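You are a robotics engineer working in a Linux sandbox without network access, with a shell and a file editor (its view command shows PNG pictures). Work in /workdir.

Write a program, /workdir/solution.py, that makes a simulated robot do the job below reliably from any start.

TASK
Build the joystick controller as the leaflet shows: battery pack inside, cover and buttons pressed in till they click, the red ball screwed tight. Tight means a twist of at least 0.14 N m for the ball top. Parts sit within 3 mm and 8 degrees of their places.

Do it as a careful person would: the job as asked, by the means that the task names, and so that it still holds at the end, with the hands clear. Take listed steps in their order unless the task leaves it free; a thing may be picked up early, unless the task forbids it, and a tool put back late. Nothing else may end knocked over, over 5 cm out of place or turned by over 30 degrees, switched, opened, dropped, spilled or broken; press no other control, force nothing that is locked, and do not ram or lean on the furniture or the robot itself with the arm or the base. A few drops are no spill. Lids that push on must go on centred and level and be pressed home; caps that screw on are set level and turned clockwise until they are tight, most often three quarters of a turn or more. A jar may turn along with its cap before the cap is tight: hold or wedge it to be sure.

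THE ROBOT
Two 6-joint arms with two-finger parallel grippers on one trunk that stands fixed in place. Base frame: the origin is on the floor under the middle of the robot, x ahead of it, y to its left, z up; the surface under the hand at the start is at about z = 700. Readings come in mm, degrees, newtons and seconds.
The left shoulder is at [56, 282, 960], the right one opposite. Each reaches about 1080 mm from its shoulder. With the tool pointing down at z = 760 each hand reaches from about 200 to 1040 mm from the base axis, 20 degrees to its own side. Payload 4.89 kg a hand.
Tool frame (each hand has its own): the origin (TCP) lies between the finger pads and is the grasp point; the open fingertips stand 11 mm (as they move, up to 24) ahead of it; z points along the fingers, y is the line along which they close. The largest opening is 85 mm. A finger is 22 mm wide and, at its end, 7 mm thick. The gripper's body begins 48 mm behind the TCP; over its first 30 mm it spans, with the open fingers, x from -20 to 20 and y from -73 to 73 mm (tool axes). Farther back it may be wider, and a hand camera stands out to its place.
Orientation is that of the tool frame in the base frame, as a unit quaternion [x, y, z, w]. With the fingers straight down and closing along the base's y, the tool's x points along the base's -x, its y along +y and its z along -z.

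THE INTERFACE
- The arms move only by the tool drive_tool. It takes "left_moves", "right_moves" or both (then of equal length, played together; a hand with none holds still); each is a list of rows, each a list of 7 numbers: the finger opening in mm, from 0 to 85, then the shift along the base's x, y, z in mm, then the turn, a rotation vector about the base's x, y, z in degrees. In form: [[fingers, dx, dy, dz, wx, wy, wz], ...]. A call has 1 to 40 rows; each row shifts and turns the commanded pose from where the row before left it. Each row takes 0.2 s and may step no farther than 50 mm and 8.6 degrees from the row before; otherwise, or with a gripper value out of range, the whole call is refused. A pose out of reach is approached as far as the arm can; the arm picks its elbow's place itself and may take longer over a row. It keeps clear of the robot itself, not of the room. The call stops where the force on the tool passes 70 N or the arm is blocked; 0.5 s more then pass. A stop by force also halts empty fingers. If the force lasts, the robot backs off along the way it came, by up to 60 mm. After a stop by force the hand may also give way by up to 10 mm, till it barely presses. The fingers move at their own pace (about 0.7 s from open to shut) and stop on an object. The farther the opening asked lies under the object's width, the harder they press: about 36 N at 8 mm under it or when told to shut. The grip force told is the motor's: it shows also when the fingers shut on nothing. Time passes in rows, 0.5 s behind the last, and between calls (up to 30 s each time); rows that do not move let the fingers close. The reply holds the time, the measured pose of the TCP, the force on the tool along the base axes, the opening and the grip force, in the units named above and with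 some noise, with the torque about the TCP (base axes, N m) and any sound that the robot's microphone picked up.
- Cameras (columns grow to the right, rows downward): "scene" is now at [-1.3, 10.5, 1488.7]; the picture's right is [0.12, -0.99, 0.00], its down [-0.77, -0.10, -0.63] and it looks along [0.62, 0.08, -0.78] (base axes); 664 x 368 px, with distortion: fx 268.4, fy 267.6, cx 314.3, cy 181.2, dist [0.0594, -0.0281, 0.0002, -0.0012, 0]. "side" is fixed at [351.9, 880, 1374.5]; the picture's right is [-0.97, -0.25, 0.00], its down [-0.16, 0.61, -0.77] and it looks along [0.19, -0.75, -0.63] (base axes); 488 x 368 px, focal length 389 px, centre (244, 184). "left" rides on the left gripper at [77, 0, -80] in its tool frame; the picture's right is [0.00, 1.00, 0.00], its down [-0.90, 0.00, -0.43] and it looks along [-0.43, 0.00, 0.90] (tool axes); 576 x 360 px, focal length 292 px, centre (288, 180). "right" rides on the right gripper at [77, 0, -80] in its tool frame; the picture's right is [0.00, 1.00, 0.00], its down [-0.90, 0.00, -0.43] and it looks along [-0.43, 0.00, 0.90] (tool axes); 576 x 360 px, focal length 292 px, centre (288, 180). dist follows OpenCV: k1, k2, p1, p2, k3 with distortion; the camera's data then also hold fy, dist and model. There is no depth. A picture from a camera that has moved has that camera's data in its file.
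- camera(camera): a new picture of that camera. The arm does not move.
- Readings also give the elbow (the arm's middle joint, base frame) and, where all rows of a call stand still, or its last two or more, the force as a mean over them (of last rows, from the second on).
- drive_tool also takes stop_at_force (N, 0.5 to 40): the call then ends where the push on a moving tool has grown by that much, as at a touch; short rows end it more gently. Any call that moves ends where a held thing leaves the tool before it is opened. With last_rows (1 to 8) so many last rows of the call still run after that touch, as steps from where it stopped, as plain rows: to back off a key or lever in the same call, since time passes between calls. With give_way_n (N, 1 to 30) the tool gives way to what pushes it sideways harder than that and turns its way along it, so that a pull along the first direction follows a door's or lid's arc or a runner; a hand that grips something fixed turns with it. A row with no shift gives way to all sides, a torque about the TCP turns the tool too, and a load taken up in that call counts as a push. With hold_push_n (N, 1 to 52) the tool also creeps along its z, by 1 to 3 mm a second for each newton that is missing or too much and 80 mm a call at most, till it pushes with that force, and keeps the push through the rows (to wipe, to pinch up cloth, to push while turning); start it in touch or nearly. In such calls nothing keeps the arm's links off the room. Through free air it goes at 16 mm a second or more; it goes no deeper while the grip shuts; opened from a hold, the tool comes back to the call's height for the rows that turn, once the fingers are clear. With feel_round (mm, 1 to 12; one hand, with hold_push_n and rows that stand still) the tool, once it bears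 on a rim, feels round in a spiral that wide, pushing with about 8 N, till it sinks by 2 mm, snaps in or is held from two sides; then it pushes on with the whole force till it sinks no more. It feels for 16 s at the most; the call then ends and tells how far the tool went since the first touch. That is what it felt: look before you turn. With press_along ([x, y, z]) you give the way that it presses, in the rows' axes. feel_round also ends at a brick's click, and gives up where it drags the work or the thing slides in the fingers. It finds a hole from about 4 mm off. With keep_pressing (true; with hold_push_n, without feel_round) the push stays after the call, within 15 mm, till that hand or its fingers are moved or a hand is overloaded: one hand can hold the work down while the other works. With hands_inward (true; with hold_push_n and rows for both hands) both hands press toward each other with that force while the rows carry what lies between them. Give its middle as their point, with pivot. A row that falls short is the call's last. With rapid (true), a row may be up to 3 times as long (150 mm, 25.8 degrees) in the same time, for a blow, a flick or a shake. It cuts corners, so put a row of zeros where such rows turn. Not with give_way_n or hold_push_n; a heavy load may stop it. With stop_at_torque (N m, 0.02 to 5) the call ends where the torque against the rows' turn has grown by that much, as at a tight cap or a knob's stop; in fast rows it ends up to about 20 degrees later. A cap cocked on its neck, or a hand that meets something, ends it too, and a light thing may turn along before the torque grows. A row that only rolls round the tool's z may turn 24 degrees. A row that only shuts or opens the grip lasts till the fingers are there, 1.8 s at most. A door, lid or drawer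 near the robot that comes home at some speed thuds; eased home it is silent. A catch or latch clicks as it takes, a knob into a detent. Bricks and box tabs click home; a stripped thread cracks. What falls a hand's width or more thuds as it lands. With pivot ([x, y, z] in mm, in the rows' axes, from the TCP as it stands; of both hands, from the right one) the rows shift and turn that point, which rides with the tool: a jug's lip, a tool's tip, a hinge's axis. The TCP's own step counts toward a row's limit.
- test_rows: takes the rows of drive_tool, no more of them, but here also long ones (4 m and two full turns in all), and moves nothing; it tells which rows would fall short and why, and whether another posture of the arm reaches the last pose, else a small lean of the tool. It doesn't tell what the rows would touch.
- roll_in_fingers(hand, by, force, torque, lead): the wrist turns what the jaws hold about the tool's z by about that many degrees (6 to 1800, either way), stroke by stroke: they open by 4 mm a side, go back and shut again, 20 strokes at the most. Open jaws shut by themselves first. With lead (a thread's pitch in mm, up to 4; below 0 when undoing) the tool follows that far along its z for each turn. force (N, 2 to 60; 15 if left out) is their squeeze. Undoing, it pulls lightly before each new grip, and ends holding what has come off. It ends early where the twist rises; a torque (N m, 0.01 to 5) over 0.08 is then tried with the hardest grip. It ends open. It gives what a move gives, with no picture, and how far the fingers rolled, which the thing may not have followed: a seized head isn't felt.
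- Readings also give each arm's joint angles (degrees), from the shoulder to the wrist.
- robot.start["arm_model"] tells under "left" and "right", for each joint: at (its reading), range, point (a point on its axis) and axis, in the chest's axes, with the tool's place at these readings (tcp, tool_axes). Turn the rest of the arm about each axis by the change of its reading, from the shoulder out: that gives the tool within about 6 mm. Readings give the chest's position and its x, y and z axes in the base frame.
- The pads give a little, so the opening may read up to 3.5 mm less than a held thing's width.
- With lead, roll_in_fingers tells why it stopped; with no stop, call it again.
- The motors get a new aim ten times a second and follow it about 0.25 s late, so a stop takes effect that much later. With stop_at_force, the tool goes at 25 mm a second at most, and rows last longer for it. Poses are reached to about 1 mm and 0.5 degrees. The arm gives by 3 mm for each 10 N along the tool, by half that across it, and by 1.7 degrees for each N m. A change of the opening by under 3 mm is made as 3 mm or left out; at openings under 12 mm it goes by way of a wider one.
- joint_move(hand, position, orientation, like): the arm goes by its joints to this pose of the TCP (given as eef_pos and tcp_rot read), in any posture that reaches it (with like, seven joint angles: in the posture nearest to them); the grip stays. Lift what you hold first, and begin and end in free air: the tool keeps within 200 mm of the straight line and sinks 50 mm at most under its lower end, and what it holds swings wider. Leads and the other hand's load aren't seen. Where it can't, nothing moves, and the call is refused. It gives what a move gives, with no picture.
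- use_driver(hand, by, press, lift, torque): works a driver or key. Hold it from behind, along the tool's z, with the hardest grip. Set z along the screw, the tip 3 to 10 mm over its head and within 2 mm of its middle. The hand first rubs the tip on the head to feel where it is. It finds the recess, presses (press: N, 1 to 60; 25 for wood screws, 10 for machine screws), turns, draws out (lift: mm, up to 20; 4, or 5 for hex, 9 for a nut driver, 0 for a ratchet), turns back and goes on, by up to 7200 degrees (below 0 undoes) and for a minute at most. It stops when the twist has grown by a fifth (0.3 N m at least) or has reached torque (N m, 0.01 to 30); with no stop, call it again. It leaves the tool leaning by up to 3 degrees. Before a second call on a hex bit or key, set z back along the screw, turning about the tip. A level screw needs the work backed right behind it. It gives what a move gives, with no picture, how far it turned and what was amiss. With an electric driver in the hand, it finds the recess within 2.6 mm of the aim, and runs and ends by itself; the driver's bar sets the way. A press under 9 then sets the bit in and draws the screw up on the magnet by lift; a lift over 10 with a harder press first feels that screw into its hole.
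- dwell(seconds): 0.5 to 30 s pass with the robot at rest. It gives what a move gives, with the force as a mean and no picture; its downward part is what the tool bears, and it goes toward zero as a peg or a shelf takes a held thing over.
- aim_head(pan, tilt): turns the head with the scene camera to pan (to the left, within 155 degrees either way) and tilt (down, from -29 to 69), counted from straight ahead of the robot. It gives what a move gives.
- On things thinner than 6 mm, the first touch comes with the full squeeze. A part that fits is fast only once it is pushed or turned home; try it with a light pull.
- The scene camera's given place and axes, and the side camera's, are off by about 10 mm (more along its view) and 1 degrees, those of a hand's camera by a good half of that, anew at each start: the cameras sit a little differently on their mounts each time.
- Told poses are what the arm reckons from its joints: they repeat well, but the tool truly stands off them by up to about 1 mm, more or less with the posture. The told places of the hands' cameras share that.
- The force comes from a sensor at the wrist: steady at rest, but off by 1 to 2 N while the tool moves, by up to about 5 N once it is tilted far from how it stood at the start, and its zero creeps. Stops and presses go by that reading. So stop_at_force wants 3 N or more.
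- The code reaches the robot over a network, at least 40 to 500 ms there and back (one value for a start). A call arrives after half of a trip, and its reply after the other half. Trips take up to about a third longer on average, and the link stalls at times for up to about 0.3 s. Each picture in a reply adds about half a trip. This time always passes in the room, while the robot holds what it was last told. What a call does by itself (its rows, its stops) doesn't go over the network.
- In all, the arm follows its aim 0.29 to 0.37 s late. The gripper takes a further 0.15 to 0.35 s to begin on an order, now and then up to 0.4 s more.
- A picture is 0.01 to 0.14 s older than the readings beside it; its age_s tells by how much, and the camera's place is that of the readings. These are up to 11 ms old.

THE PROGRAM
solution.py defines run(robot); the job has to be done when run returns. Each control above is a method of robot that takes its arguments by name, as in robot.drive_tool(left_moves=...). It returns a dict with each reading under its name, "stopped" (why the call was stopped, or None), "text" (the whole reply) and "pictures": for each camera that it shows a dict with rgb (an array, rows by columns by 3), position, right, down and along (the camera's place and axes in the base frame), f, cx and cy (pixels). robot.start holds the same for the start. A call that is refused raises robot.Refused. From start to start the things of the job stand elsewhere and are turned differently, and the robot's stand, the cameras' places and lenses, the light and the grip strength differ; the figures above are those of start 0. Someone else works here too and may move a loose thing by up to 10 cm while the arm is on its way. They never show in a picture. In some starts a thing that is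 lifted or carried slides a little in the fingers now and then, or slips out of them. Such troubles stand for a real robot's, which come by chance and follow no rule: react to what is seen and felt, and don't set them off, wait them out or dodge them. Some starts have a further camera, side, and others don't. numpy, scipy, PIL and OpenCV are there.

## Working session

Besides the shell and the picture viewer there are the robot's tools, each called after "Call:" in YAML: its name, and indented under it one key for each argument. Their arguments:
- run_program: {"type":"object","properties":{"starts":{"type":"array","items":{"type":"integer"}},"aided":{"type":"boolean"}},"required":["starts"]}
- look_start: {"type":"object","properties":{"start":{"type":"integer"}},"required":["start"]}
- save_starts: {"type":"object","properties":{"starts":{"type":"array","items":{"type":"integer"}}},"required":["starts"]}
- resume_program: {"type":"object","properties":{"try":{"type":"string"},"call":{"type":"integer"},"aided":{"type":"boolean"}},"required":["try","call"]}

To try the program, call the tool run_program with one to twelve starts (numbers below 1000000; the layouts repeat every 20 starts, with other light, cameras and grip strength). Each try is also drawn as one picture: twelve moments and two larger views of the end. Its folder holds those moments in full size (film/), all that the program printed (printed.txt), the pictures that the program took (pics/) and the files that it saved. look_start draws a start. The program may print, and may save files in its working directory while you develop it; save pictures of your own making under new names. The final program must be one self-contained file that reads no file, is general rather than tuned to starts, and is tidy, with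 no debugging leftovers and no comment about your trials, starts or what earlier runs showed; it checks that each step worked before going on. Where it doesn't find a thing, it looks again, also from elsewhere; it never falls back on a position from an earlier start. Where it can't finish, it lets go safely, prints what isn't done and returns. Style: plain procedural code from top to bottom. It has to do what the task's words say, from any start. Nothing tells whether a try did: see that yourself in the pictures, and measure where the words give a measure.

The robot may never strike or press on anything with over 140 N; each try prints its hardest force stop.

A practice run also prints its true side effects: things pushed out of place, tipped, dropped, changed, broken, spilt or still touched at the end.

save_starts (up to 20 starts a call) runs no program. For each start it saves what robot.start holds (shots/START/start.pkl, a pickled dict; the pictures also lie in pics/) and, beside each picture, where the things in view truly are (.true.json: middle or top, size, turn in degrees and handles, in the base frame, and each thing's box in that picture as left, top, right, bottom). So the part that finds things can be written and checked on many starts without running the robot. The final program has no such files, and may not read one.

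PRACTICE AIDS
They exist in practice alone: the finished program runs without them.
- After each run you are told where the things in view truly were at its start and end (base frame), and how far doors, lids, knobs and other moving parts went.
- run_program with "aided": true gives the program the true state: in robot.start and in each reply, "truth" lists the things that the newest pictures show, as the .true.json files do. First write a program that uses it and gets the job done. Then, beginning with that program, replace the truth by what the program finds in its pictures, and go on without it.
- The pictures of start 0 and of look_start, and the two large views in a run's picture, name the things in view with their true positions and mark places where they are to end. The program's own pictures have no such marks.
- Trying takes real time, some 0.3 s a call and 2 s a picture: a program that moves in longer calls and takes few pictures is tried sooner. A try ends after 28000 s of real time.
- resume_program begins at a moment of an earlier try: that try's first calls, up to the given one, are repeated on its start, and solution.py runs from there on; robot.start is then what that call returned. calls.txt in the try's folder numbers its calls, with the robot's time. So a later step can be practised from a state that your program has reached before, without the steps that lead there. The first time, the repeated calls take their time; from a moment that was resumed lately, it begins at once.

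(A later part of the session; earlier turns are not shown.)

```bash
cd /workdir && cat src/1_model.py src/2_geometry.py src/3_case.py
```

```text
"""Builds the joystick controller of the leaflet. Lengths are in mm, angles in degrees, forces in N."""
import cv2
import numpy as np
from scipy.spatial.transform import Rotation

UP = np.array([0.0, 0.0, 1.0])
TOOL_DOWN = np.diag([-1.0, 1.0, -1.0])
CAMERA_AT = np.array([77.0, 0.0, -80.0])
CAMERA_AXES = np.array([[0.0, -0.903, -0.4297], [1.0, 0.0, 0.0], [0.0, -0.4297, 0.903]])
PAD_HALF_WIDTH = 11.0
ARM_BASE = (60.0, 420.0)
ARM_REACH = 890.0
SIDE = {"left": 1.0, "right": -1.0}

TABLE_Z = 700.0
TABLE_TINT = np.array([0.39, 0.0, -0.42])
TRAY_FLOOR = 5.0
RAIL_TOP = 13.0
SURE = 0.8
DOUBTFUL = 0.6
TIGHT = 0.23

# The case's frame lies in the middle of its panel: x away from the player, y to the left.
CASE_HEIGHT = 53.0
CASE_HALF = (95.0, 135.0)
WELL = (68.0, 70.0)
WELL_HALF = (15.8, 29.8)
SHAFT = (-25.0, 78.0)
SHAFT_HEIGHT = 43.0
DIAL_RADIUS = 45.35
HOLES = {
    "white": (68.0, -45.0, 11.85), "pink": (68.0, -95.0, 11.85),
    "red": (2.0, -12.0, 14.75), "yellow": (12.0, -56.0, 14.75), "green": (2.0, -100.0, 14.75),
    "blue": (-52.0, -12.0, 14.75), "orange": (-42.0, -56.0, 14.75), "teal": (-52.0, -100.0, 14.75),
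}

# A solid is ("box", middle, half sizes), ("drum", middle, (radius, bore, half height))
# or ("ball", middle, (radius, 0, height of the middle over its flat foot)).
CASE_SOLIDS = [("box", (0, 0, -CASE_HEIGHT / 2), CASE_HALF + (CASE_HEIGHT / 2,)),
               ("drum", SHAFT + (SHAFT_HEIGHT / 2,), (4.5, 0, SHAFT_HEIGHT / 2))]

# A part's frame lies in the middle of its foot, z up; the fingers close along its y.
#   solids: its shape                  width: what the fingers span
#   rests: its turns about y at rest   period: the turn about z after which it looks the same (0: any)
#   grasp: the height gripped          tips: the height of the fingertips in an upright grip
#   seat: its foot's place in the case's frame
#   entry: its foot's height where it meets the case, and sink: how far it is led in from there
#   colour: the ranges of its hue, its saturation and its brightness against the table
BIG_BUTTON = dict(label="button", clear=0.75, hand="right", width=34.0, height=32.0, rests=(0, 83, 180), period=0, grasp=21.0, tips=14.0, entry=0.0, sink=9.0, within=5.0,
                  solids=[("drum", (0, 0, 10.7), (14.0, 0, 10.7)), ("drum", (0, 0, 23.5), (16.8, 0, 2.1)),
                          ("drum", (0, 0, 28.1), (11.9, 0, 2.5))])
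SMALL_BUTTON = dict(BIG_BUTTON, width=28.0,
                    solids=[("drum", (0, 0, 10.7), (10.9, 0, 10.7)), ("drum", (0, 0, 23.5), (13.8, 0, 2.1)),
                            ("drum", (0, 0, 28.1), (9.1, 0, 2.5))])
PARTS = {
    "battery": dict(label="battery", clear=0.88, hand="left", width=58.0, height=24.0, within=3.5, rests=(0, 90), period=180, grasp=12.0, tips=9.0, entry=0.0, sink=7.0,
                    seat=WELL + (-30.0,), colour=((-150, -110), (0.6, 9), (-0.7, 9)),
                    solids=[("box", (0, 0, 12.0), (14.7, 28.5, 11.7))]),
    "cover": dict(label="cover", clear=0.75, hand="left", width=40.0, height=18.0, within=1.5, rests=(0, 143, 180), period=180, grasp=12.0, tips=7.5, entry=0.0, sink=4.0,
                  seat=WELL + (-4.0,), colour=((-180, 180), (0, 0.2), (-0.45, 0.2)),
                  solids=[("box", (0, 0, 2.0), (15.0, 29.0, 2.0)), ("box", (0, 0, 5.0), (20.8, 34.9, 1.0)),
                          ("box", (0, 0, 11.5), (5.1, 19.6, 5.5))]),
    "white": dict(SMALL_BUTTON, colour=((-180, 180), (0, 0.16), (0.3, 9))),
    "pink": dict(SMALL_BUTTON, colour=((2, 32), (0.4, 0.8), (0.35, 9))),
    "red": dict(BIG_BUTTON, colour=((-22, 10), (0.95, 9), (-0.6, 9))),
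    "yellow": dict(BIG_BUTTON, colour=((-98, -75), (0.8, 9), (0.1, 9))),
    "green": dict(BIG_BUTTON, colour=((-155, -115), (0.6, 9), (-0.7, 9))),
    "blue": dict(BIG_BUTTON, colour=((105, 155), (0.45, 9), (-0.5, 9))),
    "orange": dict(BIG_BUTTON, colour=((-75, -40), (1.0, 9), (0.3, 9))),
    "teal": dict(BIG_BUTTON, colour=((170, 205), (0.6, 9), (-0.7, 9))),
    "sleeve": dict(label="sleeve", clear=0.92, hand="left", width=14.0, height=33.0, within=20.0, rests=(0, 90), period=0, grasp=22.0, tips=13.0, entry=SHAFT_HEIGHT, sink=39.0,
                   seat=SHAFT + (0.0,), colour=((-180, 180), (0, 0.25), (0.1, 9)),
                   solids=[("drum", (0, 0, 16.45), (7.0, 4.7, 16.45))]),
    "washer": dict(label="washer", clear=0.9, hand="left", width=40.0, height=2.5, within=16.0, rests=(0,), period=0, grasp=1.2, tips=-5.5, entry=SHAFT_HEIGHT, sink=33.0,
                   seat=SHAFT + (0.0,), colour=((-180, 180), (0, 0.24), (-1.15, -0.45)),
                   solids=[("drum", (0, 0, 1.25), (20.0, 7.6, 1.25))]),
    "ball": dict(label="ball", clear=0.95, hand="left", width=35.0, height=32.0, within=1.5, rests=(0,), period=0, grasp=14.5, tips=4.0, entry=SHAFT_HEIGHT, sink=6.0,
                 seat=SHAFT + (33.0,), colour=((-22, 10), (1.1, 9), (-0.7, 9)),
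                 solids=[("ball", (0, 0, 14.5), (17.1, 0, 14.5))]),
}
for button, hole in HOLES.items():
    PARTS[button]["seat"] = hole[:2] + (-22.0,)


# ---------------------------------------------------------------- poses and pictures

def turn(vector):
    return Rotation.from_rotvec(np.asarray(vector, float), degrees=True).as_matrix()


def turn_vector(matrix):
    return Rotation.from_matrix(matrix).as_rotvec(degrees=True)


def pose(place, axes=None):
    result = np.eye(4)
    result[:3, 3] = place
    if axes is not None:
        result[:3, :3] = axes
    return result


def apply(frame, points):
    return np.asarray(points, float) @ frame[:3, :3].T + frame[:3, 3]


def inverse(frame):
    return pose(-frame[:3, :3].T @ frame[:3, 3], frame[:3, :3].T)


def nudged(frame, change):
    """The pose shifted by change[:3] and turned about its own origin by change[3:]."""
    return pose(frame[:3, 3] + change[:3], turn(change[3:]) @ frame[:3, :3])


def unit(vectors):
    return vectors / (np.linalg.norm(vectors, axis=-1, keepdims=True) + 1e-9)


def heading(vector):
    return np.degrees(np.arctan2(vector[1], vector[0]))


def wrapped(angle, period=360.0):
    return (angle + period / 2) % period - period / 2


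def tool_axes(yaw=0.0, pitch=0.0):
    """Fingers down, then swung away from the camera's side by pitch and turned by yaw."""
    return turn([0, 0, yaw]) @ turn([0, -pitch, 0]) @ TOOL_DOWN


def fingertip(opening):
    """How far the fingertips stand ahead of the TCP; the fingers swing on 57.5 mm links."""
    return np.sqrt(57.5 ** 2 - (opening / 2 - 5.5) ** 2) - 33.0


def project(view, points):
    local = (np.asarray(points, float) - view["pose"][:3, 3]) @ view["pose"][:3, :3]
    flat = local[..., :2] / np.maximum(local[..., 2:], 1.0)
    r2 = np.minimum((flat ** 2).sum(-1, keepdims=True), 2.5)
    return flat * (1 + view["k"][0] * r2 + view["k"][1] * r2 ** 2) * view["f"] + view["centre"]


def on_plane(view, pixels, z):
    """Where the rays through these pixels meet the level z."""
    bent = (np.asarray(pixels, float) - view["centre"]) / view["f"]
    flat = bent
    for _ in range(4):
        r2 = np.minimum((flat ** 2).sum(-1, keepdims=True), 2.5)
        flat = bent / (1 + view["k"][0] * r2 + view["k"][1] * r2 ** 2)
    rays = np.concatenate([flat, np.ones_like(flat[..., :1])], -1) @ view["pose"][:3, :3].T
    eye = view["pose"][:3, 3]
    return eye + rays * (z - eye[2]) / np.minimum(rays[..., 2:], -0.02)


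def in_picture(view, pixels, margin=3):
    size = np.array(view["rgb"].shape[1::-1])
    return ((pixels > margin) & (pixels < size - margin)).all(-1)


def sample(image, pixels, mode=cv2.INTER_LINEAR):
    grid = np.clip(pixels - 0.5, -1e4, 1e4).astype(np.float32)
    return cv2.remap(image, grid[..., 0], grid[..., 1], mode, borderMode=cv2.BORDER_REPLICATE)


def make_view(picture, tool=None, opening=None, mount=None):
    """A picture with its camera's pose; a hand camera's pose follows from the tool's and the mount."""
    rgb = picture["rgb"].astype(np.float32)
    view = {"rgb": cv2.GaussianBlur(rgb, (0, 0), 0.6), "tool": tool, "opening": opening,
            "f": np.array([picture["f"], picture.get("fy", picture["f"])]),
            "centre": np.array([picture["cx"], picture["cy"]]),
            "k": np.array(picture.get("dist", [0.0, 0.0]))[:2]}
    if tool is None:
        axes = np.array([picture["right"], picture["down"], picture["along"]]).T
        view["pose"] = pose(picture["position"], axes)
    else:
        view["pose"] = tool @ mount
    return view


# ---------------------------------------------------------------- solids and their edges

def inside(solids, points, margin=0.0):
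    hit = np.zeros(points.shape[:-1], bool)
    for kind, middle, size in solids:
        offset = points - middle
        if kind == "box":
            hit |= (np.abs(offset) < np.add(size, margin)).all(-1)
        elif kind == "drum":
            radius = np.hypot(offset[..., 0], offset[..., 1])
            hit |= (radius < size[0] + margin) & (radius >= size[1] - abs(margin) * (size[1] == 0) - margin) \
                & (np.abs(offset[..., 2]) < size[2] + margin)
        else:
            hit |= (np.linalg.norm(offset, axis=-1) < size[0] + margin) & (offset[..., 2] > -size[2] - margin)
    return hit


def circle(middle, radius, spacing=2.0):
    """Points of a level circle and the directions along it, anticlockwise."""
    angles = np.linspace(0, 2 * np.pi, max(12, int(2 * np.pi * radius / spacing)), endpoint=False)
    cos, sin, zero = np.cos(angles), np.sin(angles), np.zeros_like(angles)
    return middle + radius * np.stack([cos, sin, zero], -1), np.stack([-sin, cos, zero], -1)


def segment(start, end, spacing=2.0):
    start, end = np.asarray(start, float), np.asarray(end, float)
    count = max(1, int(np.linalg.norm(end - start) / spacing))
    shares = (np.arange(count)[:, None] + 1.0) / (count + 1)
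    return start + shares * (end - start), np.tile(unit(end - start), (count, 1))


def rectangle(middle, half, spacing=2.0):
    corners = np.array(middle) + np.array([[1, 1, 0], [-1, 1, 0], [-1, -1, 0], [1, -1, 0]]) * [half[0], half[1], 0]
    return joined([segment(corners[i - 1], corners[i], spacing) for i in range(4)])


def joined(lines):
    return np.vstack([line[0] for line in lines]), np.vstack([line[1] for line in lines])


def gripper_solids(opening):
    """The two fingers with their links and the gripper's body, in the tool frame."""
    tip = fingertip(opening)
    solids = [("box", (0, 0, -85), (24, 66, 38))]
    for side in (-1, 1):
        solids.append(("box", (0, side * (opening / 2 + 4), tip - 19), (PAD_HALF_WIDTH, 4, 19)))
        solids.append(("box", (0, side * (opening / 2 + 10), tip - 25), (8, 5, 16)))
        solids.append(("box", (0, side * (opening / 4 + 29), tip - 57), (19, opening / 4 + 14, 19)))
    return solids


def hidden_by(view, points, frame, solids, margin=0.0):
    """Which points these solids, standing at frame, hide from the camera."""
    local = apply(inverse(frame), points)
    eye = apply(inverse(frame), view["pose"][:3, 3])
    hit = np.zeros(len(points), bool)
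    ways = unit(eye - local)
    for solid in solids:
        reach = np.linalg.norm(solid[2]) + 1
        nearest = ((np.asarray(solid[1]) - local) * ways).sum(-1)
        close = np.linalg.norm(local + ways * nearest[:, None] - solid[1], axis=-1) < reach + margin
        if close.any():
            steps = nearest[close, None] + np.linspace(-reach, reach, 40)
            along = local[close, None] + ways[close, None] * steps[..., None]
            hit[close] |= (inside([solid], along, margin) & (steps > 0.5)).any(-1)
    return hit


def in_sight(view, points, covers=()):
    """Which points show in the picture, past the fingers and the covers: (frame, solids) pairs."""
    seen = in_picture(view, project(view, points))
    if view["tool"] is not None:
        covers = list(covers) + [(view["tool"], gripper_solids(view["opening"]))]
    for frame, solids in covers:
        seen[seen] = ~hidden_by(view, points[seen], frame, solids, 1.0)
    return seen


def seek_edges(view, points, ways, reach, ridge=False):
    """Searches across each line for its edge, or for a bright ridge.

    Returns the pixels found, the directions searched and a weight for each find."""
    pixels = project(view, points)
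    along = unit(project(view, points + 0.2 * ways) - pixels)
    across = np.stack([-along[:, 1], along[:, 0]], -1)
    steps = np.arange(-reach - 2.5, reach + 2.51, 0.5)
    line = pixels[:, None] + across[:, None] * steps[:, None]
    profile = sum(sample(view["rgb"], line + side * along[:, None], cv2.INTER_CUBIC) for side in (-1, 0, 1)) / 3
    if ridge:
        bright = profile[..., :2].mean(-1)
        strength = bright[:, 4:-4] - (bright[:, :-8] + bright[:, 8:]) / 2
    else:
        strength = np.linalg.norm(profile[:, 5:-3] - profile[:, 3:-5], axis=-1)
    steps = steps[4:-4]
    before, here, after = strength[:, :-2], strength[:, 1:-1], strength[:, 2:]
    peaks = np.where((here >= before) & (here > after), here, 0) * np.exp(-0.5 * (steps[1:-1] / (reach + 0.5)) ** 2)
    rows, best = np.arange(len(points)), peaks.argmax(1)
    before, here, after = before[rows, best], here[rows, best], after[rows, best]
    shift = np.clip(0.25 * (before - after) / np.minimum(before - 2 * here + after, -1e-6), -0.25, 0.25)
    weight = np.clip((peaks[rows, best] - 2.5) / 10, 0, 1)
    return pixels + across * (steps[1:-1][best] + shift)[:, None], across, weight


def solve(misfit, doubt, start, softness):
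    """Robust Gauss-Newton steps on misfit(x), in pixels, with x held near zero within doubt."""
    x = np.array(start, float)
    base = misfit(x)
    slopes = np.stack([(misfit(x + step) - base) / 0.01 for step in 0.01 * np.eye(len(x))], -1)
    stiffness = np.diag(1.0 / np.asarray(doubt, float) ** 2)
    change = np.zeros(len(x))
    for _ in range(6):
        errors = base + slopes @ change
        weights = 1 / (1 + (errors / softness) ** 2)
        change -= np.linalg.solve(slopes.T @ (weights[:, None] * slopes) + stiffness,
                                  slopes.T @ (weights * errors) + stiffness @ (x + change))
    return x + change


# ---------------------------------------------------------------- seeing the case

def panel_pattern(x, y):
    """How bright and how purple the panel looks at these places of its own frame."""
    panel = (np.abs(x) < CASE_HALF[0]) & (np.abs(y) < CASE_HALF[1])
    gaps = (np.abs(x - WELL[0]) < WELL_HALF[0]) & (np.abs(y - WELL[1]) < WELL_HALF[1])
    for hole_x, hole_y, radius in HOLES.values():
        gaps |= np.hypot(x - hole_x, y - hole_y) < radius
    return (panel & ~gaps).astype(np.float32), panel & gaps


def purple_map(rgb):
    """From 0 to 1: how much more blue than green a pixel holds, against the warm wood around."""
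    blue = np.log((rgb[..., 2] + 6) / (rgb[..., 1] + 6))
    red = np.log((rgb[..., 0] + 6) / (rgb[..., 1] + 6))
    wood = np.median(blue[red > np.median(red)])
    return (np.clip((blue - min(wood, -0.3) - 0.3) / 0.2, 0, 1) * np.clip((rgb.max(-1) - 22) / 16, 0, 1)).astype(np.float32)


def rough_case(view, around, reach, panel_z):
    """The case's pose from its purple panel, and how well the pattern fits (up to 1)."""
    cell, half = 3.0, 60
    steps = np.arange(-reach - half * cell, reach + half * cell + 1, cell)
    x, y = np.meshgrid(around[0] + steps, around[1] + steps, indexing="ij")
    pixels = project(view, np.stack([x, y, np.full_like(x, panel_z)], -1))
    shown = in_picture(view, pixels)
    if view["tool"] is not None:
        shown &= sample(open_view_mask(view), pixels) > 0.5
    seen = ((2 * sample(purple_map(view["rgb"]), pixels) - 1) * shown).astype(np.float32)
    u, v = np.meshgrid(*[np.arange(-half, half + 1) * cell] * 2, indexing="ij")
    best = (-1.0, None)
    for yaw in np.arange(-180.0, 180.0, 4.0):
        cos, sin = np.cos(np.radians(yaw)), np.sin(np.radians(yaw))
        own_x, own_y = u * cos + v * sin, v * cos - u * sin
        panel, gaps = panel_pattern(own_x, own_y)
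        border = (np.abs(own_x) < CASE_HALF[0] + 14) & (np.abs(own_y) < CASE_HALF[1] + 14) & (panel == 0)
        pattern = (panel - 2.0 * border - 1.0 * gaps).astype(np.float32)
        scores = cv2.matchTemplate(seen, pattern / np.abs(pattern).sum(), cv2.TM_CCORR)
        i, j = np.unravel_index(scores.argmax(), scores.shape)
        if scores[i, j] > best[0]:
            best = (float(scores[i, j]), pose([x[i + half, 0], y[0, j + half], panel_z], turn([0, 0, yaw])))
    return best[1], best[0]


def painted(view, frame, solids, margin=0.0):
    """A mask of the pixels that these solids cover."""
    mask = np.zeros(view["rgb"].shape[:2], np.uint8)
    for solid in solids:
        points = apply(frame, hull_points(solid, margin))
        depths = (points - view["pose"][:3, 3]) @ view["pose"][:3, 2]
        if depths.max() > 5:
            points += np.maximum(5 - depths, 0)[:, None] * view["pose"][:3, 2]
            corners = np.clip((project(view, points) - 0.5) * 8, -3e4, 3e4).astype(np.int32)
            cv2.fillConvexPoly(mask, cv2.convexHull(corners), 1, shift=3)
    return mask.astype(bool)


def hull_points(solid, margin=0.0):
    """Points whose convex hull is the solid."""
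    kind, middle, size = solid
    if kind == "box":
        signs = np.array([[i, j, k] for i in (-1, 1) for j in (-1, 1) for k in (-1, 1)])
        return middle + signs * np.add(size, margin)
    if kind == "drum":
        levels = [(z, size[0] + margin) for z in (-size[2] - margin, size[2] + margin)]
    else:
        radius = size[0] + margin
        levels = [(z, np.sqrt(max(radius ** 2 - z ** 2, 1.0))) for z in np.linspace(-size[2], radius, 11)]
    return np.vstack([circle(middle + z * UP, radius, radius / 3.5)[0] for z, radius in levels])


def open_view_mask(view):
    """1 where a hand camera sees past its own fingers, else 0."""
    if "open" not in view:
        view["open"] = 1 - painted(view, view["tool"], gripper_solids(view["opening"]), 1.5).astype(np.float32)
    return view["open"]


def case_lines(filled):
    """The panel's edges and its dial, in its own frame; filled names the openings that are taken."""
    edges = [rectangle((0, 0, 0), CASE_HALF, 5.0)]
    edges += [circle(np.array([x, y, 0]), radius) for name, (x, y, radius) in HOLES.items() if name not in filled]
    if "cover" not in filled:
        edges.append(rectangle(WELL + (0,), WELL_HALF))
    return [(joined(edges), False), (circle(np.array(SHAFT + (0,)), DIAL_RADIUS), True)]


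def fit_case(views, case, doubt, reaches, filled=(), covers=(), mount=None, mount_doubt=None):
    """Fits the case's place and turn to the pictures; with a mount, fits the camera's mount as well.

    Returns the case's pose, the mount and the share of the panel's lines that lie on their edges."""
    def posed(x):
        if mount is not None:
            for view in views:
                view["pose"] = view["tool"] @ nudged(mount, x[4:])
        return nudged(case, np.r_[x[:3], 0, 0, x[3]])

    def misfit(x):
        frame = posed(x)
        return np.concatenate([((project(view, apply(frame, points)) - found) * across).sum(-1) * weight
                               for view, points, found, across, weight in finds])

    x = np.zeros(4 if mount is None else 10)
    for reach in reaches:
        frame, finds = posed(x), []
        shaft = [(frame, CASE_SOLIDS[1:])]
        for view in views:
            for (points, ways), ridge in case_lines(filled):
                seen = in_sight(view, apply(frame, points), list(covers) + shaft)
                if seen.any():
                    placed = apply(frame, points[seen]), ways[seen] @ frame[:3, :3].T
                    finds.append((view, points[seen]) + seek_edges(view, *placed, reach, ridge))
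        if not finds:
            return case, mount, 0.0
        x = solve(misfit, doubt if mount is None else np.r_[doubt, mount_doubt], x, 0.25 * reach)
    weights = np.concatenate([find[4] for find in finds])
    share = np.sum((np.abs(misfit(x)) < 0.8 * weights) & (weights > 0.1)) / max(len(weights), 60)
    return posed(x), None if mount is None else nudged(mount, x[4:]), share


def table_colour(views, case):
    """The logarithm of the colour that a camera gives the table in front of the case."""
    x, y = np.meshgrid(np.arange(-160.0, -110.0, 4.0), np.arange(-130.0, 130.0, 4.0))
    points = apply(case, np.stack([x.ravel(), y.ravel(), np.full(x.size, -CASE_HEIGHT)], -1))
    colours = []
    for view in views:
        pixels = project(view, points)
        colours.append(sample(view["rgb"], pixels[None])[0][in_sight(view, points)])
    return np.log(np.median(np.vstack(colours), axis=0) + 4)
```

```bash
cd /workdir && cat src/4_parts.py src/5_motion.py
```

```text
# ---------------------------------------------------------------- seeing the parts

def solid_lines(solid, eye, spacing):
    """The edges of a solid and its outline as seen from eye, all in the solid's frame."""
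    kind, middle, size = solid
    middle = np.array(middle, float)
    if kind == "box":
        lines = [rectangle(middle + side * size[2] * UP, size, spacing) for side in (-1, 1)]
        for i in (-1, 1):
            for j in (-1, 1):
                corner = middle + [i * size[0], j * size[1], 0]
                lines.append(segment(corner - size[2] * UP, corner + size[2] * UP, spacing))
        return joined(lines)
    if kind == "drum":
        lines = [circle(middle + side * size[2] * UP, radius, spacing) for side in (-1, 1) for radius in size[:2] if radius]
        distance = np.hypot(*(eye - middle)[:2])
        if distance > size[0] + 1 and size[2] > 2.5:
            for side in (-1, 1):
                angle = np.radians(heading(eye - middle)) + side * np.arccos(size[0] / distance)
                edge = middle + size[0] * np.array([np.cos(angle), np.sin(angle), 0])
                lines.append(segment(edge - size[2] * UP, edge + size[2] * UP, spacing))
        return joined(lines)
    sine = size[0] / np.linalg.norm(eye - middle)
    axes = Rotation.align_vectors([unit(eye - middle)], [UP])[0].as_matrix()
    points, ways = circle(size[0] * sine * UP, size[0] * np.sqrt(1 - sine ** 2), spacing)
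    points, ways = points @ axes.T, ways @ axes.T
    keep = points[:, 2] > -size[2]
    return middle + points[keep], ways[keep]


def part_lines(view, solids, frame, covers=(), spacing=1.5):
    """The points of a part's edges that show in the view, and the directions along them, in its frame."""
    eye = apply(inverse(frame), view["pose"][:3, 3])
    points, ways = joined([solid_lines(solid, eye, spacing) for solid in solids])
    placed = apply(frame, points)
    seen = in_sight(view, placed, covers) & ~hidden_by(view, placed, frame, solids, -0.25)
    return points[seen], ways[seen]


def fit_part(views, solids, frame, doubt, reaches, covers=()):
    """Fits a part's pose to its edges. Returns the pose and the share of its lines that lie on edges."""
    def misfit(x):
        posed = nudged(frame, x)
        return np.concatenate([((project(view, apply(posed, points)) - found) * across).sum(-1) * weight
                               for view, points, found, across, weight in finds])

    x = np.zeros(6)
    for reach in reaches:
        posed, finds = nudged(frame, x), []
        for view in views:
            points, ways = part_lines(view, solids, posed, covers)
            if len(points):
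                finds.append((view, points) + seek_edges(view, apply(posed, points), ways @ posed[:3, :3].T, reach))
        if not finds:
            return frame, 0.0
        x = solve(misfit, doubt, x, 0.3 * reach)
    weights = np.concatenate([find[4] for find in finds])
    return nudged(frame, x), np.sum(weights * (np.abs(misfit(x)) < weights)) / max(len(weights), 30)


def shades(rgb, table):
    """Hue, saturation and brightness of colours, balanced on the table's."""
    logs = np.log(np.maximum(rgb, 0) + 4)
    balanced = logs - table + TABLE_TINT
    red, blue = balanced[..., 0] - balanced[..., 1], balanced[..., 2] - balanced[..., 1]
    return np.degrees(np.arctan2(blue, red)), np.hypot(red, blue), logs.max(-1) - table[0]


def likeness(name, hue, saturation, brightness, hue_ramp=12.0):
    """From 0 to 1: how well these shades suit the part."""
    hues, saturations, brightnesses = PARTS[name]["colour"]
    misses = (np.abs(wrapped(hue - np.mean(hues))) - np.ptp(hues) / 2) / hue_ramp, \
        np.maximum((saturations[0] - saturation) / (0.08 + 0.4 * saturations[0]), (saturation - saturations[1]) / 0.15), \
        np.maximum(brightnesses[0] - brightness, brightness - brightnesses[1]) / 0.5
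    return np.prod([np.clip(1 - miss, 0, 1) for miss in misses], axis=0).astype(np.float32)


def hull(name):
    return np.vstack([hull_points(solid) for solid in PARTS[name]["solids"]])


def middle_of(name, frame):
    return apply(frame, hull(name)[:, 2].max() / 2 * UP)


def lowest(name, frame):
    return apply(frame, hull(name))[:, 2].min()


def resting(name, place, floor, rest=0.0, yaw=0.0):
    """The pose of a part that rests on the level floor with its middle over place."""
    frame = pose((0, 0, 0), turn([0, 0, yaw]) @ turn([0, rest, 0]))
    foot = np.r_[np.asarray(place[:2]) - middle_of(name, frame)[:2], floor - max(rest > 0, 0) * lowest(name, frame)]
    return pose(foot, frame[:3, :3])


def over_case(case, point, margin=0.0):
    return bool((np.abs(apply(inverse(case), point)[:2]) < np.add(CASE_HALF, margin)).all())


def colour_fill(view, name, frame, covers=()):
    """From 0 to 1: how well the colour within the part's outline at this pose suits it."""
    whole = painted(view, frame, PARTS[name]["solids"], -0.5)
    inner = whole & (open_view_mask(view) > 0)
    for cover in covers:
        inner &= ~painted(view, *cover)
    shown = in_picture(view, project(view, apply(frame, hull(name)))).mean()
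    if shown * inner.sum() < (0.2 if covers else 0.55) * max(whole.sum(), 60):
        return 0.0
    colours = view["rgb"][inner]
    suits = likeness(name, *shades(colours, view["table"]))
    best = colours[suits >= np.percentile(suits, 85 if name == "sleeve" else 55)]
    return float(likeness(name, *shades(np.median(best, axis=0), view["table"]), hue_ramp=1.0))


def colour_match(view, name, frame):
    """From 0 to 1: how well the part's colour fills its outline at this pose and ends there."""
    solids, fill = PARTS[name]["solids"], colour_fill(view, name, frame)
    around = painted(view, frame, solids, 6.0) & ~painted(view, frame, solids, 1.5) & (open_view_mask(view) > 0)
    if not fill or not around.any():
        return 0.0
    colours = view["rgb"][around]
    spill = likeness(name, *shades(colours, view["table"])) * (colours.min(-1) < 235)
    return max(fill - spill.mean(), 0.0) / max(fill, 0.3)


def best_shift(view, name, frame, suits, reach):
    """The part's pose, slid along its floor to where edges and colour suit it best, and a score."""
    solids = PARTS[name]["solids"]
    points, ways = part_lines(view, solids, frame, spacing=4.0 if name != "sleeve" else 2.0)
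    if len(points) < 10:
        return frame, 0.0
    points, ways = apply(frame, points), ways @ frame[:3, :3].T
    pixels = project(view, points)
    along = unit(project(view, points + 0.2 * ways) - pixels)
    steps = np.linspace(-reach, reach, 17)
    shifts = np.stack(np.meshgrid(steps, steps), -1).reshape(-1, 1, 2)
    across = np.stack([-along[:, 1], along[:, 0]], -1) * 1.2
    contrast = sample(view["rgb"], pixels + shifts + across) - sample(view["rgb"], pixels + shifts - across)
    edges = np.clip(np.linalg.norm(contrast, axis=-1) / 30, 0, 1).mean(1)
    inner = pixels.mean(0) + np.vstack([(pixels - pixels.mean(0)) * share for share in (0.45, 0.85)])
    fill = sample(suits, inner + shifts).mean(1)
    scores = edges * (0.25 + fill / (suits.max() + 0.01))
    middle = middle_of(name, frame)
    moved = on_plane(view, project(view, middle) + shifts[scores.argmax(), 0], middle[2])
    return nudged(frame, np.r_[moved - middle, 0, 0, 0]), scores.max()


def colour_seeds(view, name, suits, floor):
    """The pixels around which patches of the part's colour and size stand out, and its size in pixels."""
    size = np.ptp(hull(name), axis=0) * view["f"][0] / max(view["pose"][2, 3] - floor, 80.0)
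    kernel = np.ones((int(1.4 * np.median(size)) | 1,) * 2, np.uint8)
    smooth = cv2.GaussianBlur(suits, (0, 0), 0.8)
    ground = cv2.morphologyEx(smooth, cv2.MORPH_OPEN, kernel)
    around = cv2.blur(suits, (3 * len(kernel),) * 2)
    response = cv2.GaussianBlur(smooth - ground, (0, 0), size[:2].mean() / 4) / (1 + 8 * around)
    peaks = (response >= cv2.dilate(response, np.ones((int(0.7 * np.median(size)) | 1,) * 2))) & (response > 0.01)
    return (np.argwhere(peaks)[np.argsort(-response[peaks])][:, ::-1] + 0.5)[:6], size


def spot(view, name, case, taken=(), fallen=False):
    """The likely poses of a part in one picture, best first, as (quality, pose) pairs.

    taken lists places that belong to other parts; with fallen, it may lie on its side as well."""
    part, panel = PARTS[name], case[2, 3]
    suits = likeness(name, *shades(view["rgb"], view["table"])) * open_view_mask(view)
    seeds, size = colour_seeds(view, name, suits, panel - CASE_HEIGHT + 20)
    half_height = hull(name)[:, 2].max() / 2
    results = []
    for seed in seeds:
        on_case = over_case(case, on_plane(view, seed, panel + half_height), -5.0)
        floor = panel if on_case else panel - CASE_HEIGHT + TRAY_FLOOR
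        place = on_plane(view, seed, floor + half_height)
        if np.linalg.norm(place - view["pose"][:3, 3]) > 520:
            continue
        near = np.zeros_like(suits)
        cv2.circle(near, tuple(int(c) for c in seed), int(size.max()), 1.0, -1)
        for rest in part["rests"] if fallen else (0,):
            period = part["period"] if rest % 180 == 0 else 180 if rest == 90 else 360
            guesses = [best_shift(view, name, resting(name, place, floor, rest, yaw), suits * near, 0.45 * size.max())
                       for yaw in np.arange(0, max(period, 1), 15)]
            frame = max(guesses, key=lambda guess: guess[1])[0]
            frame, share = fit_part([view], part["solids"], frame, (5, 5, 2.5, 0.01, 0.01, 8 if period else 0.01), (5, 4, 3, 2))
            if share > 0.3 and all(np.linalg.norm((middle_of(name, frame) - other)[:2]) > 12 for other in taken):
                match = colour_match(view, name, frame)
                if match > 0.2:
                    results.append((share / part["clear"] * (0.6 + 0.4 * match) - 0.03 * (rest > 0), frame))
    return sorted(results, key=lambda result: -result[0])


# ---------------------------------------------------------------- moving and looking
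# An arm is a dict: the robot, the hand's name, its last reply, what it was last told, what is known of
# its camera, and the work (the case's pose, the parts' last poses, the parts that are in), which both share.

class GiveUp(Exception):
    """The job can't go on."""


def new_arm(robot, hand, work):
    arm = {"robot": robot, "hand": hand, "work": work, "reply": robot.start, "snaps": 0,
           "mount": pose(CAMERA_AT, CAMERA_AXES), "table": None, "panel": TABLE_Z + CASE_HEIGHT}
    arm["aim"], arm["opening"] = tool_pose(arm), min(reading(arm, "width"), 85.0)
    return arm


def reading(arm, name):
    return arm["reply"][arm["hand"] + "_" + name]


def tool_pose(arm):
    return pose(reading(arm, "eef_pos"), Rotation.from_quat(reading(arm, "tcp_rot")).as_matrix())


def command(arm, control, **arguments):
    """Calls one of the robot's controls, keeps the reply and counts the snaps heard."""
    arm["reply"] = getattr(arm["robot"], control)(**arguments)
    arm["snaps"] += any("heard" in line and "snap" in line for line in arm["reply"]["text"].splitlines())
    return arm["reply"]


def lean_and_yaw(axes):
    """The tool's lean from straight down, as a rotation vector, with its yaw as the third number."""
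    sideways = np.cross(-UP, axes[:, 2])
    lean = unit(sideways) * np.degrees(np.arctan2(np.linalg.norm(sideways), -axes[2, 2]))
    return lean + UP * heading(-(turn(-lean) @ axes)[:, 0])


def move(arm, goal=None, opening=None, step=45.0, hold=0, **options):
    """Moves the tool straight to goal and holds still for some rows. Tells whether it got there."""
    start = arm["aim"]
    goal = start if goal is None else goal
    arm["opening"] = float(np.clip(arm["opening"] if opening is None else opening, 0, 85))
    first, last = lean_and_yaw(start[:3, :3]), lean_and_yaw(goal[:3, :3])
    shift = goal[:3, 3] - start[:3, 3]
    count = int(np.ceil(max(np.linalg.norm(shift) / step, (np.linalg.norm((last - first)[:2]) + abs(last - first)[2]) / 8, 1)))
    way = [turn(angles * [1, 1, 0]) @ turn(angles * UP) for angles in np.linspace(first, last, count + 1)]
    rows = [[arm["opening"], *map(float, shift / count), *map(float, turn_vector(after @ before.T))]
            for before, after in zip(way, way[1:])]
    rows += [[arm["opening"]] + [0.0] * 6] * hold
    for index in range(0, len(rows), 40):
        if command(arm, "drive_tool", **{arm["hand"] + "_moves": rows[index:index + 40]}, **options)["stopped"]:
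            break
    tool = tool_pose(arm)
    there = np.linalg.norm(tool[:3, 3] - goal[:3, 3]) < 3 and np.linalg.norm(turn_vector(tool[:3, :3] @ goal[:3, :3].T)) < 2
    there = bool(there and not arm["reply"]["stopped"] and "hold_push_n" not in options)
    arm["aim"] = goal if there else tool
    return there


def raised(frame, height):
    return pose(frame[:3, 3] + height * UP, frame[:3, :3])


def at_height(frame, z):
    return raised(frame, z - frame[2, 3])


def rise(arm, height, **options):
    """Goes straight up by this much, even if the last order lies deeper than the tool stands."""
    goal = raised(pose(tool_pose(arm)[:3, 3], arm["aim"][:3, :3]), height)
    for _ in range(3):
        if move(arm, goal, **options) or tool_pose(arm)[2, 3] > goal[2, 3] - 3:
            return


def settle(arm, goal, point=(0.0, 0.0, 0.0), **options):
    """Goes to goal and trims until this point of the tool frame is in its place."""
    if not move(arm, goal, hold=1, **options) and (arm["reply"]["stopped"] or not move(arm, goal, hold=1, **options)):
        return False
    for _ in range(4):
        error = apply(goal, point) - apply(tool_pose(arm), point)
        if np.linalg.norm(error[:2]) < 0.4:
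            break
        if not move(arm, nudged(arm["aim"], np.r_[0.7 * error[:2], 0, 0, 0, 0]), hold=1):
            return False
    return True


def travel(arm, goal, opening=None):
    """Takes the empty hand to goal: up, across above everything on the case, and down."""
    here = tool_pose(arm)
    level = arm["panel"] + SHAFT_HEIGHT + 75
    if here[2, 3] < level - 3 and np.linalg.norm((goal - here)[:2, 3]) > 5:
        rise(arm, level - here[2, 3])
    if goal[2, 3] < level - 3 and np.linalg.norm((goal - here)[:2, 3]) > 5:
        move(arm, at_height(goal, level), opening)
    return move(arm, goal, opening, hold=1) or move(arm, goal, opening, hold=1)


def reachable(arm, point):
    return np.hypot(point[0] - ARM_BASE[0], point[1] - SIDE[arm["hand"]] * ARM_BASE[1]) < ARM_REACH


def park(arm):
    travel(arm, pose((480.0, SIDE[arm["hand"]] * 520.0, 1000.0), TOOL_DOWN), 85.0)


def picture(arm):
    taken = arm["robot"].camera(camera=arm["hand"])["pictures"][arm["hand"]]
    view = make_view(taken, tool_pose(arm), reading(arm, "width"), arm["mount"])
    view["table"] = arm["table"]
    return view


def look_at(arm, point, distance, yaw=0.0, pitch=0.0, above=25.0):
    """A picture with the point this far from the camera and this far above the picture's middle."""
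    axes = tool_axes(yaw, pitch)
    travel(arm, pose(point - axes @ (CAMERA_AT + CAMERA_AXES @ [0, -above, distance]), axes), 85.0)
    return picture(arm)


def seat_pose(case, name, height=0.0):
    return case @ pose(PARTS[name]["seat"] + height * UP)


def built(work):
    """What stands on the case, as (pose, solids) pairs."""
    return [(seat_pose(work["case"], name), PARTS[name]["solids"]) for name in work["done"] if name != "battery"]


def scan_for_case(arm):
    """Where the head camera sees the case."""
    best, best_score = None, 0.1
    for pan, tilt in ((0, 52), (-25, 52), (25, 52), (0, 38), (0, 65)):
        command(arm, "aim_head", pan=pan, tilt=tilt)
        view = make_view(arm["robot"].camera(camera="scene")["pictures"]["scene"])
        case, score = rough_case(view, on_plane(view, view["centre"], arm["panel"]), 350, arm["panel"])
        if score > best_score:
            best, best_score = case, score
        if best_score > 0.22:
            break
    if best is None:
        raise GiveUp("the case is not to be seen")
    return best


def calibrate(arm):
    """Finds the case with the hand camera, and from five views of it how that camera sits on the hand."""
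    work, side = arm["work"], SIDE[arm["hand"]]
    for distance, reach in ((270, 70), (340, 160), (300, 120)):
        arm["mount"] = pose(CAMERA_AT, CAMERA_AXES)
        views = [look_at(arm, work["case"][:3, 3], distance)]
        case, score = rough_case(views[0], work["case"][:2, 3], reach, arm["panel"])
        if score < 0.3:
            continue
        work["case"] = case
        seen = fit_case(views, case, (10, 10, 10, 3), (12, 8, 5, 3, 2), work["done"], built(work))[0]
        case, mount = at_height(seen, arm["panel"]), raised(arm["mount"], seen[2, 3] - arm["panel"])
        views += [look_at(arm, case[:3, 3], far, side * yaw, pitch)
                  for yaw, pitch, far in ((50, 5, 250), (0, 22, 240), (-35, -12, 240), (-85, 5, 280))]
        case, mount, share = fit_case(views, case, (10, 10, 5, 3), (14, 10, 7, 5, 3, 2, 1.5), work["done"], built(work),
                                      mount, (8, 8, 10, 1, 1, 1))
        if share > 0.7:
            work["case"], arm["mount"], arm["panel"], arm["table"] = case, mount, case[2, 3], table_colour(views, case)
            return
    raise GiveUp("the %s camera can't make out the case" % arm["hand"])


def track_case(arm, view, covers=()):
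    """Follows small shifts of the case in this picture. Tells whether it is still about where it was."""
    work = arm["work"]
    for reaches in ((4, 3, 2, 1.5), (14, 10, 7, 4, 3, 2, 1.5)):
        case, _, share = fit_case([view], work["case"], (3, 3, 0.01, 1), reaches, work["done"], built(work) + list(covers))
        if share > 0.65:
            work["case"] = case
            return True
    return False


def refind_case(arm, held_solids=None, held=None):
    """Looks for the case anew from high above; the hand keeps what it holds."""
    work = arm["work"]
    for offset in ((0, 0), (-70, 80), (-70, -80), (60, 0)):
        rise(arm, max(arm["panel"] + 150 - tool_pose(arm)[2, 3], 0))
        move(arm, pose(work["case"][:3, 3] + [offset[0] - 20, offset[1], 220], TOOL_DOWN), step=30, hold=1)
        view = picture(arm)
        case, score = rough_case(view, work["case"][:2, 3], 130, arm["panel"])
        if score > 0.25:
            before, work["case"] = work["case"], case
            if track_case(arm, view, [] if held is None else [(view["tool"] @ held, held_solids)]):
                return
            work["case"] = before
    raise GiveUp("the case is no longer to be seen")
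```

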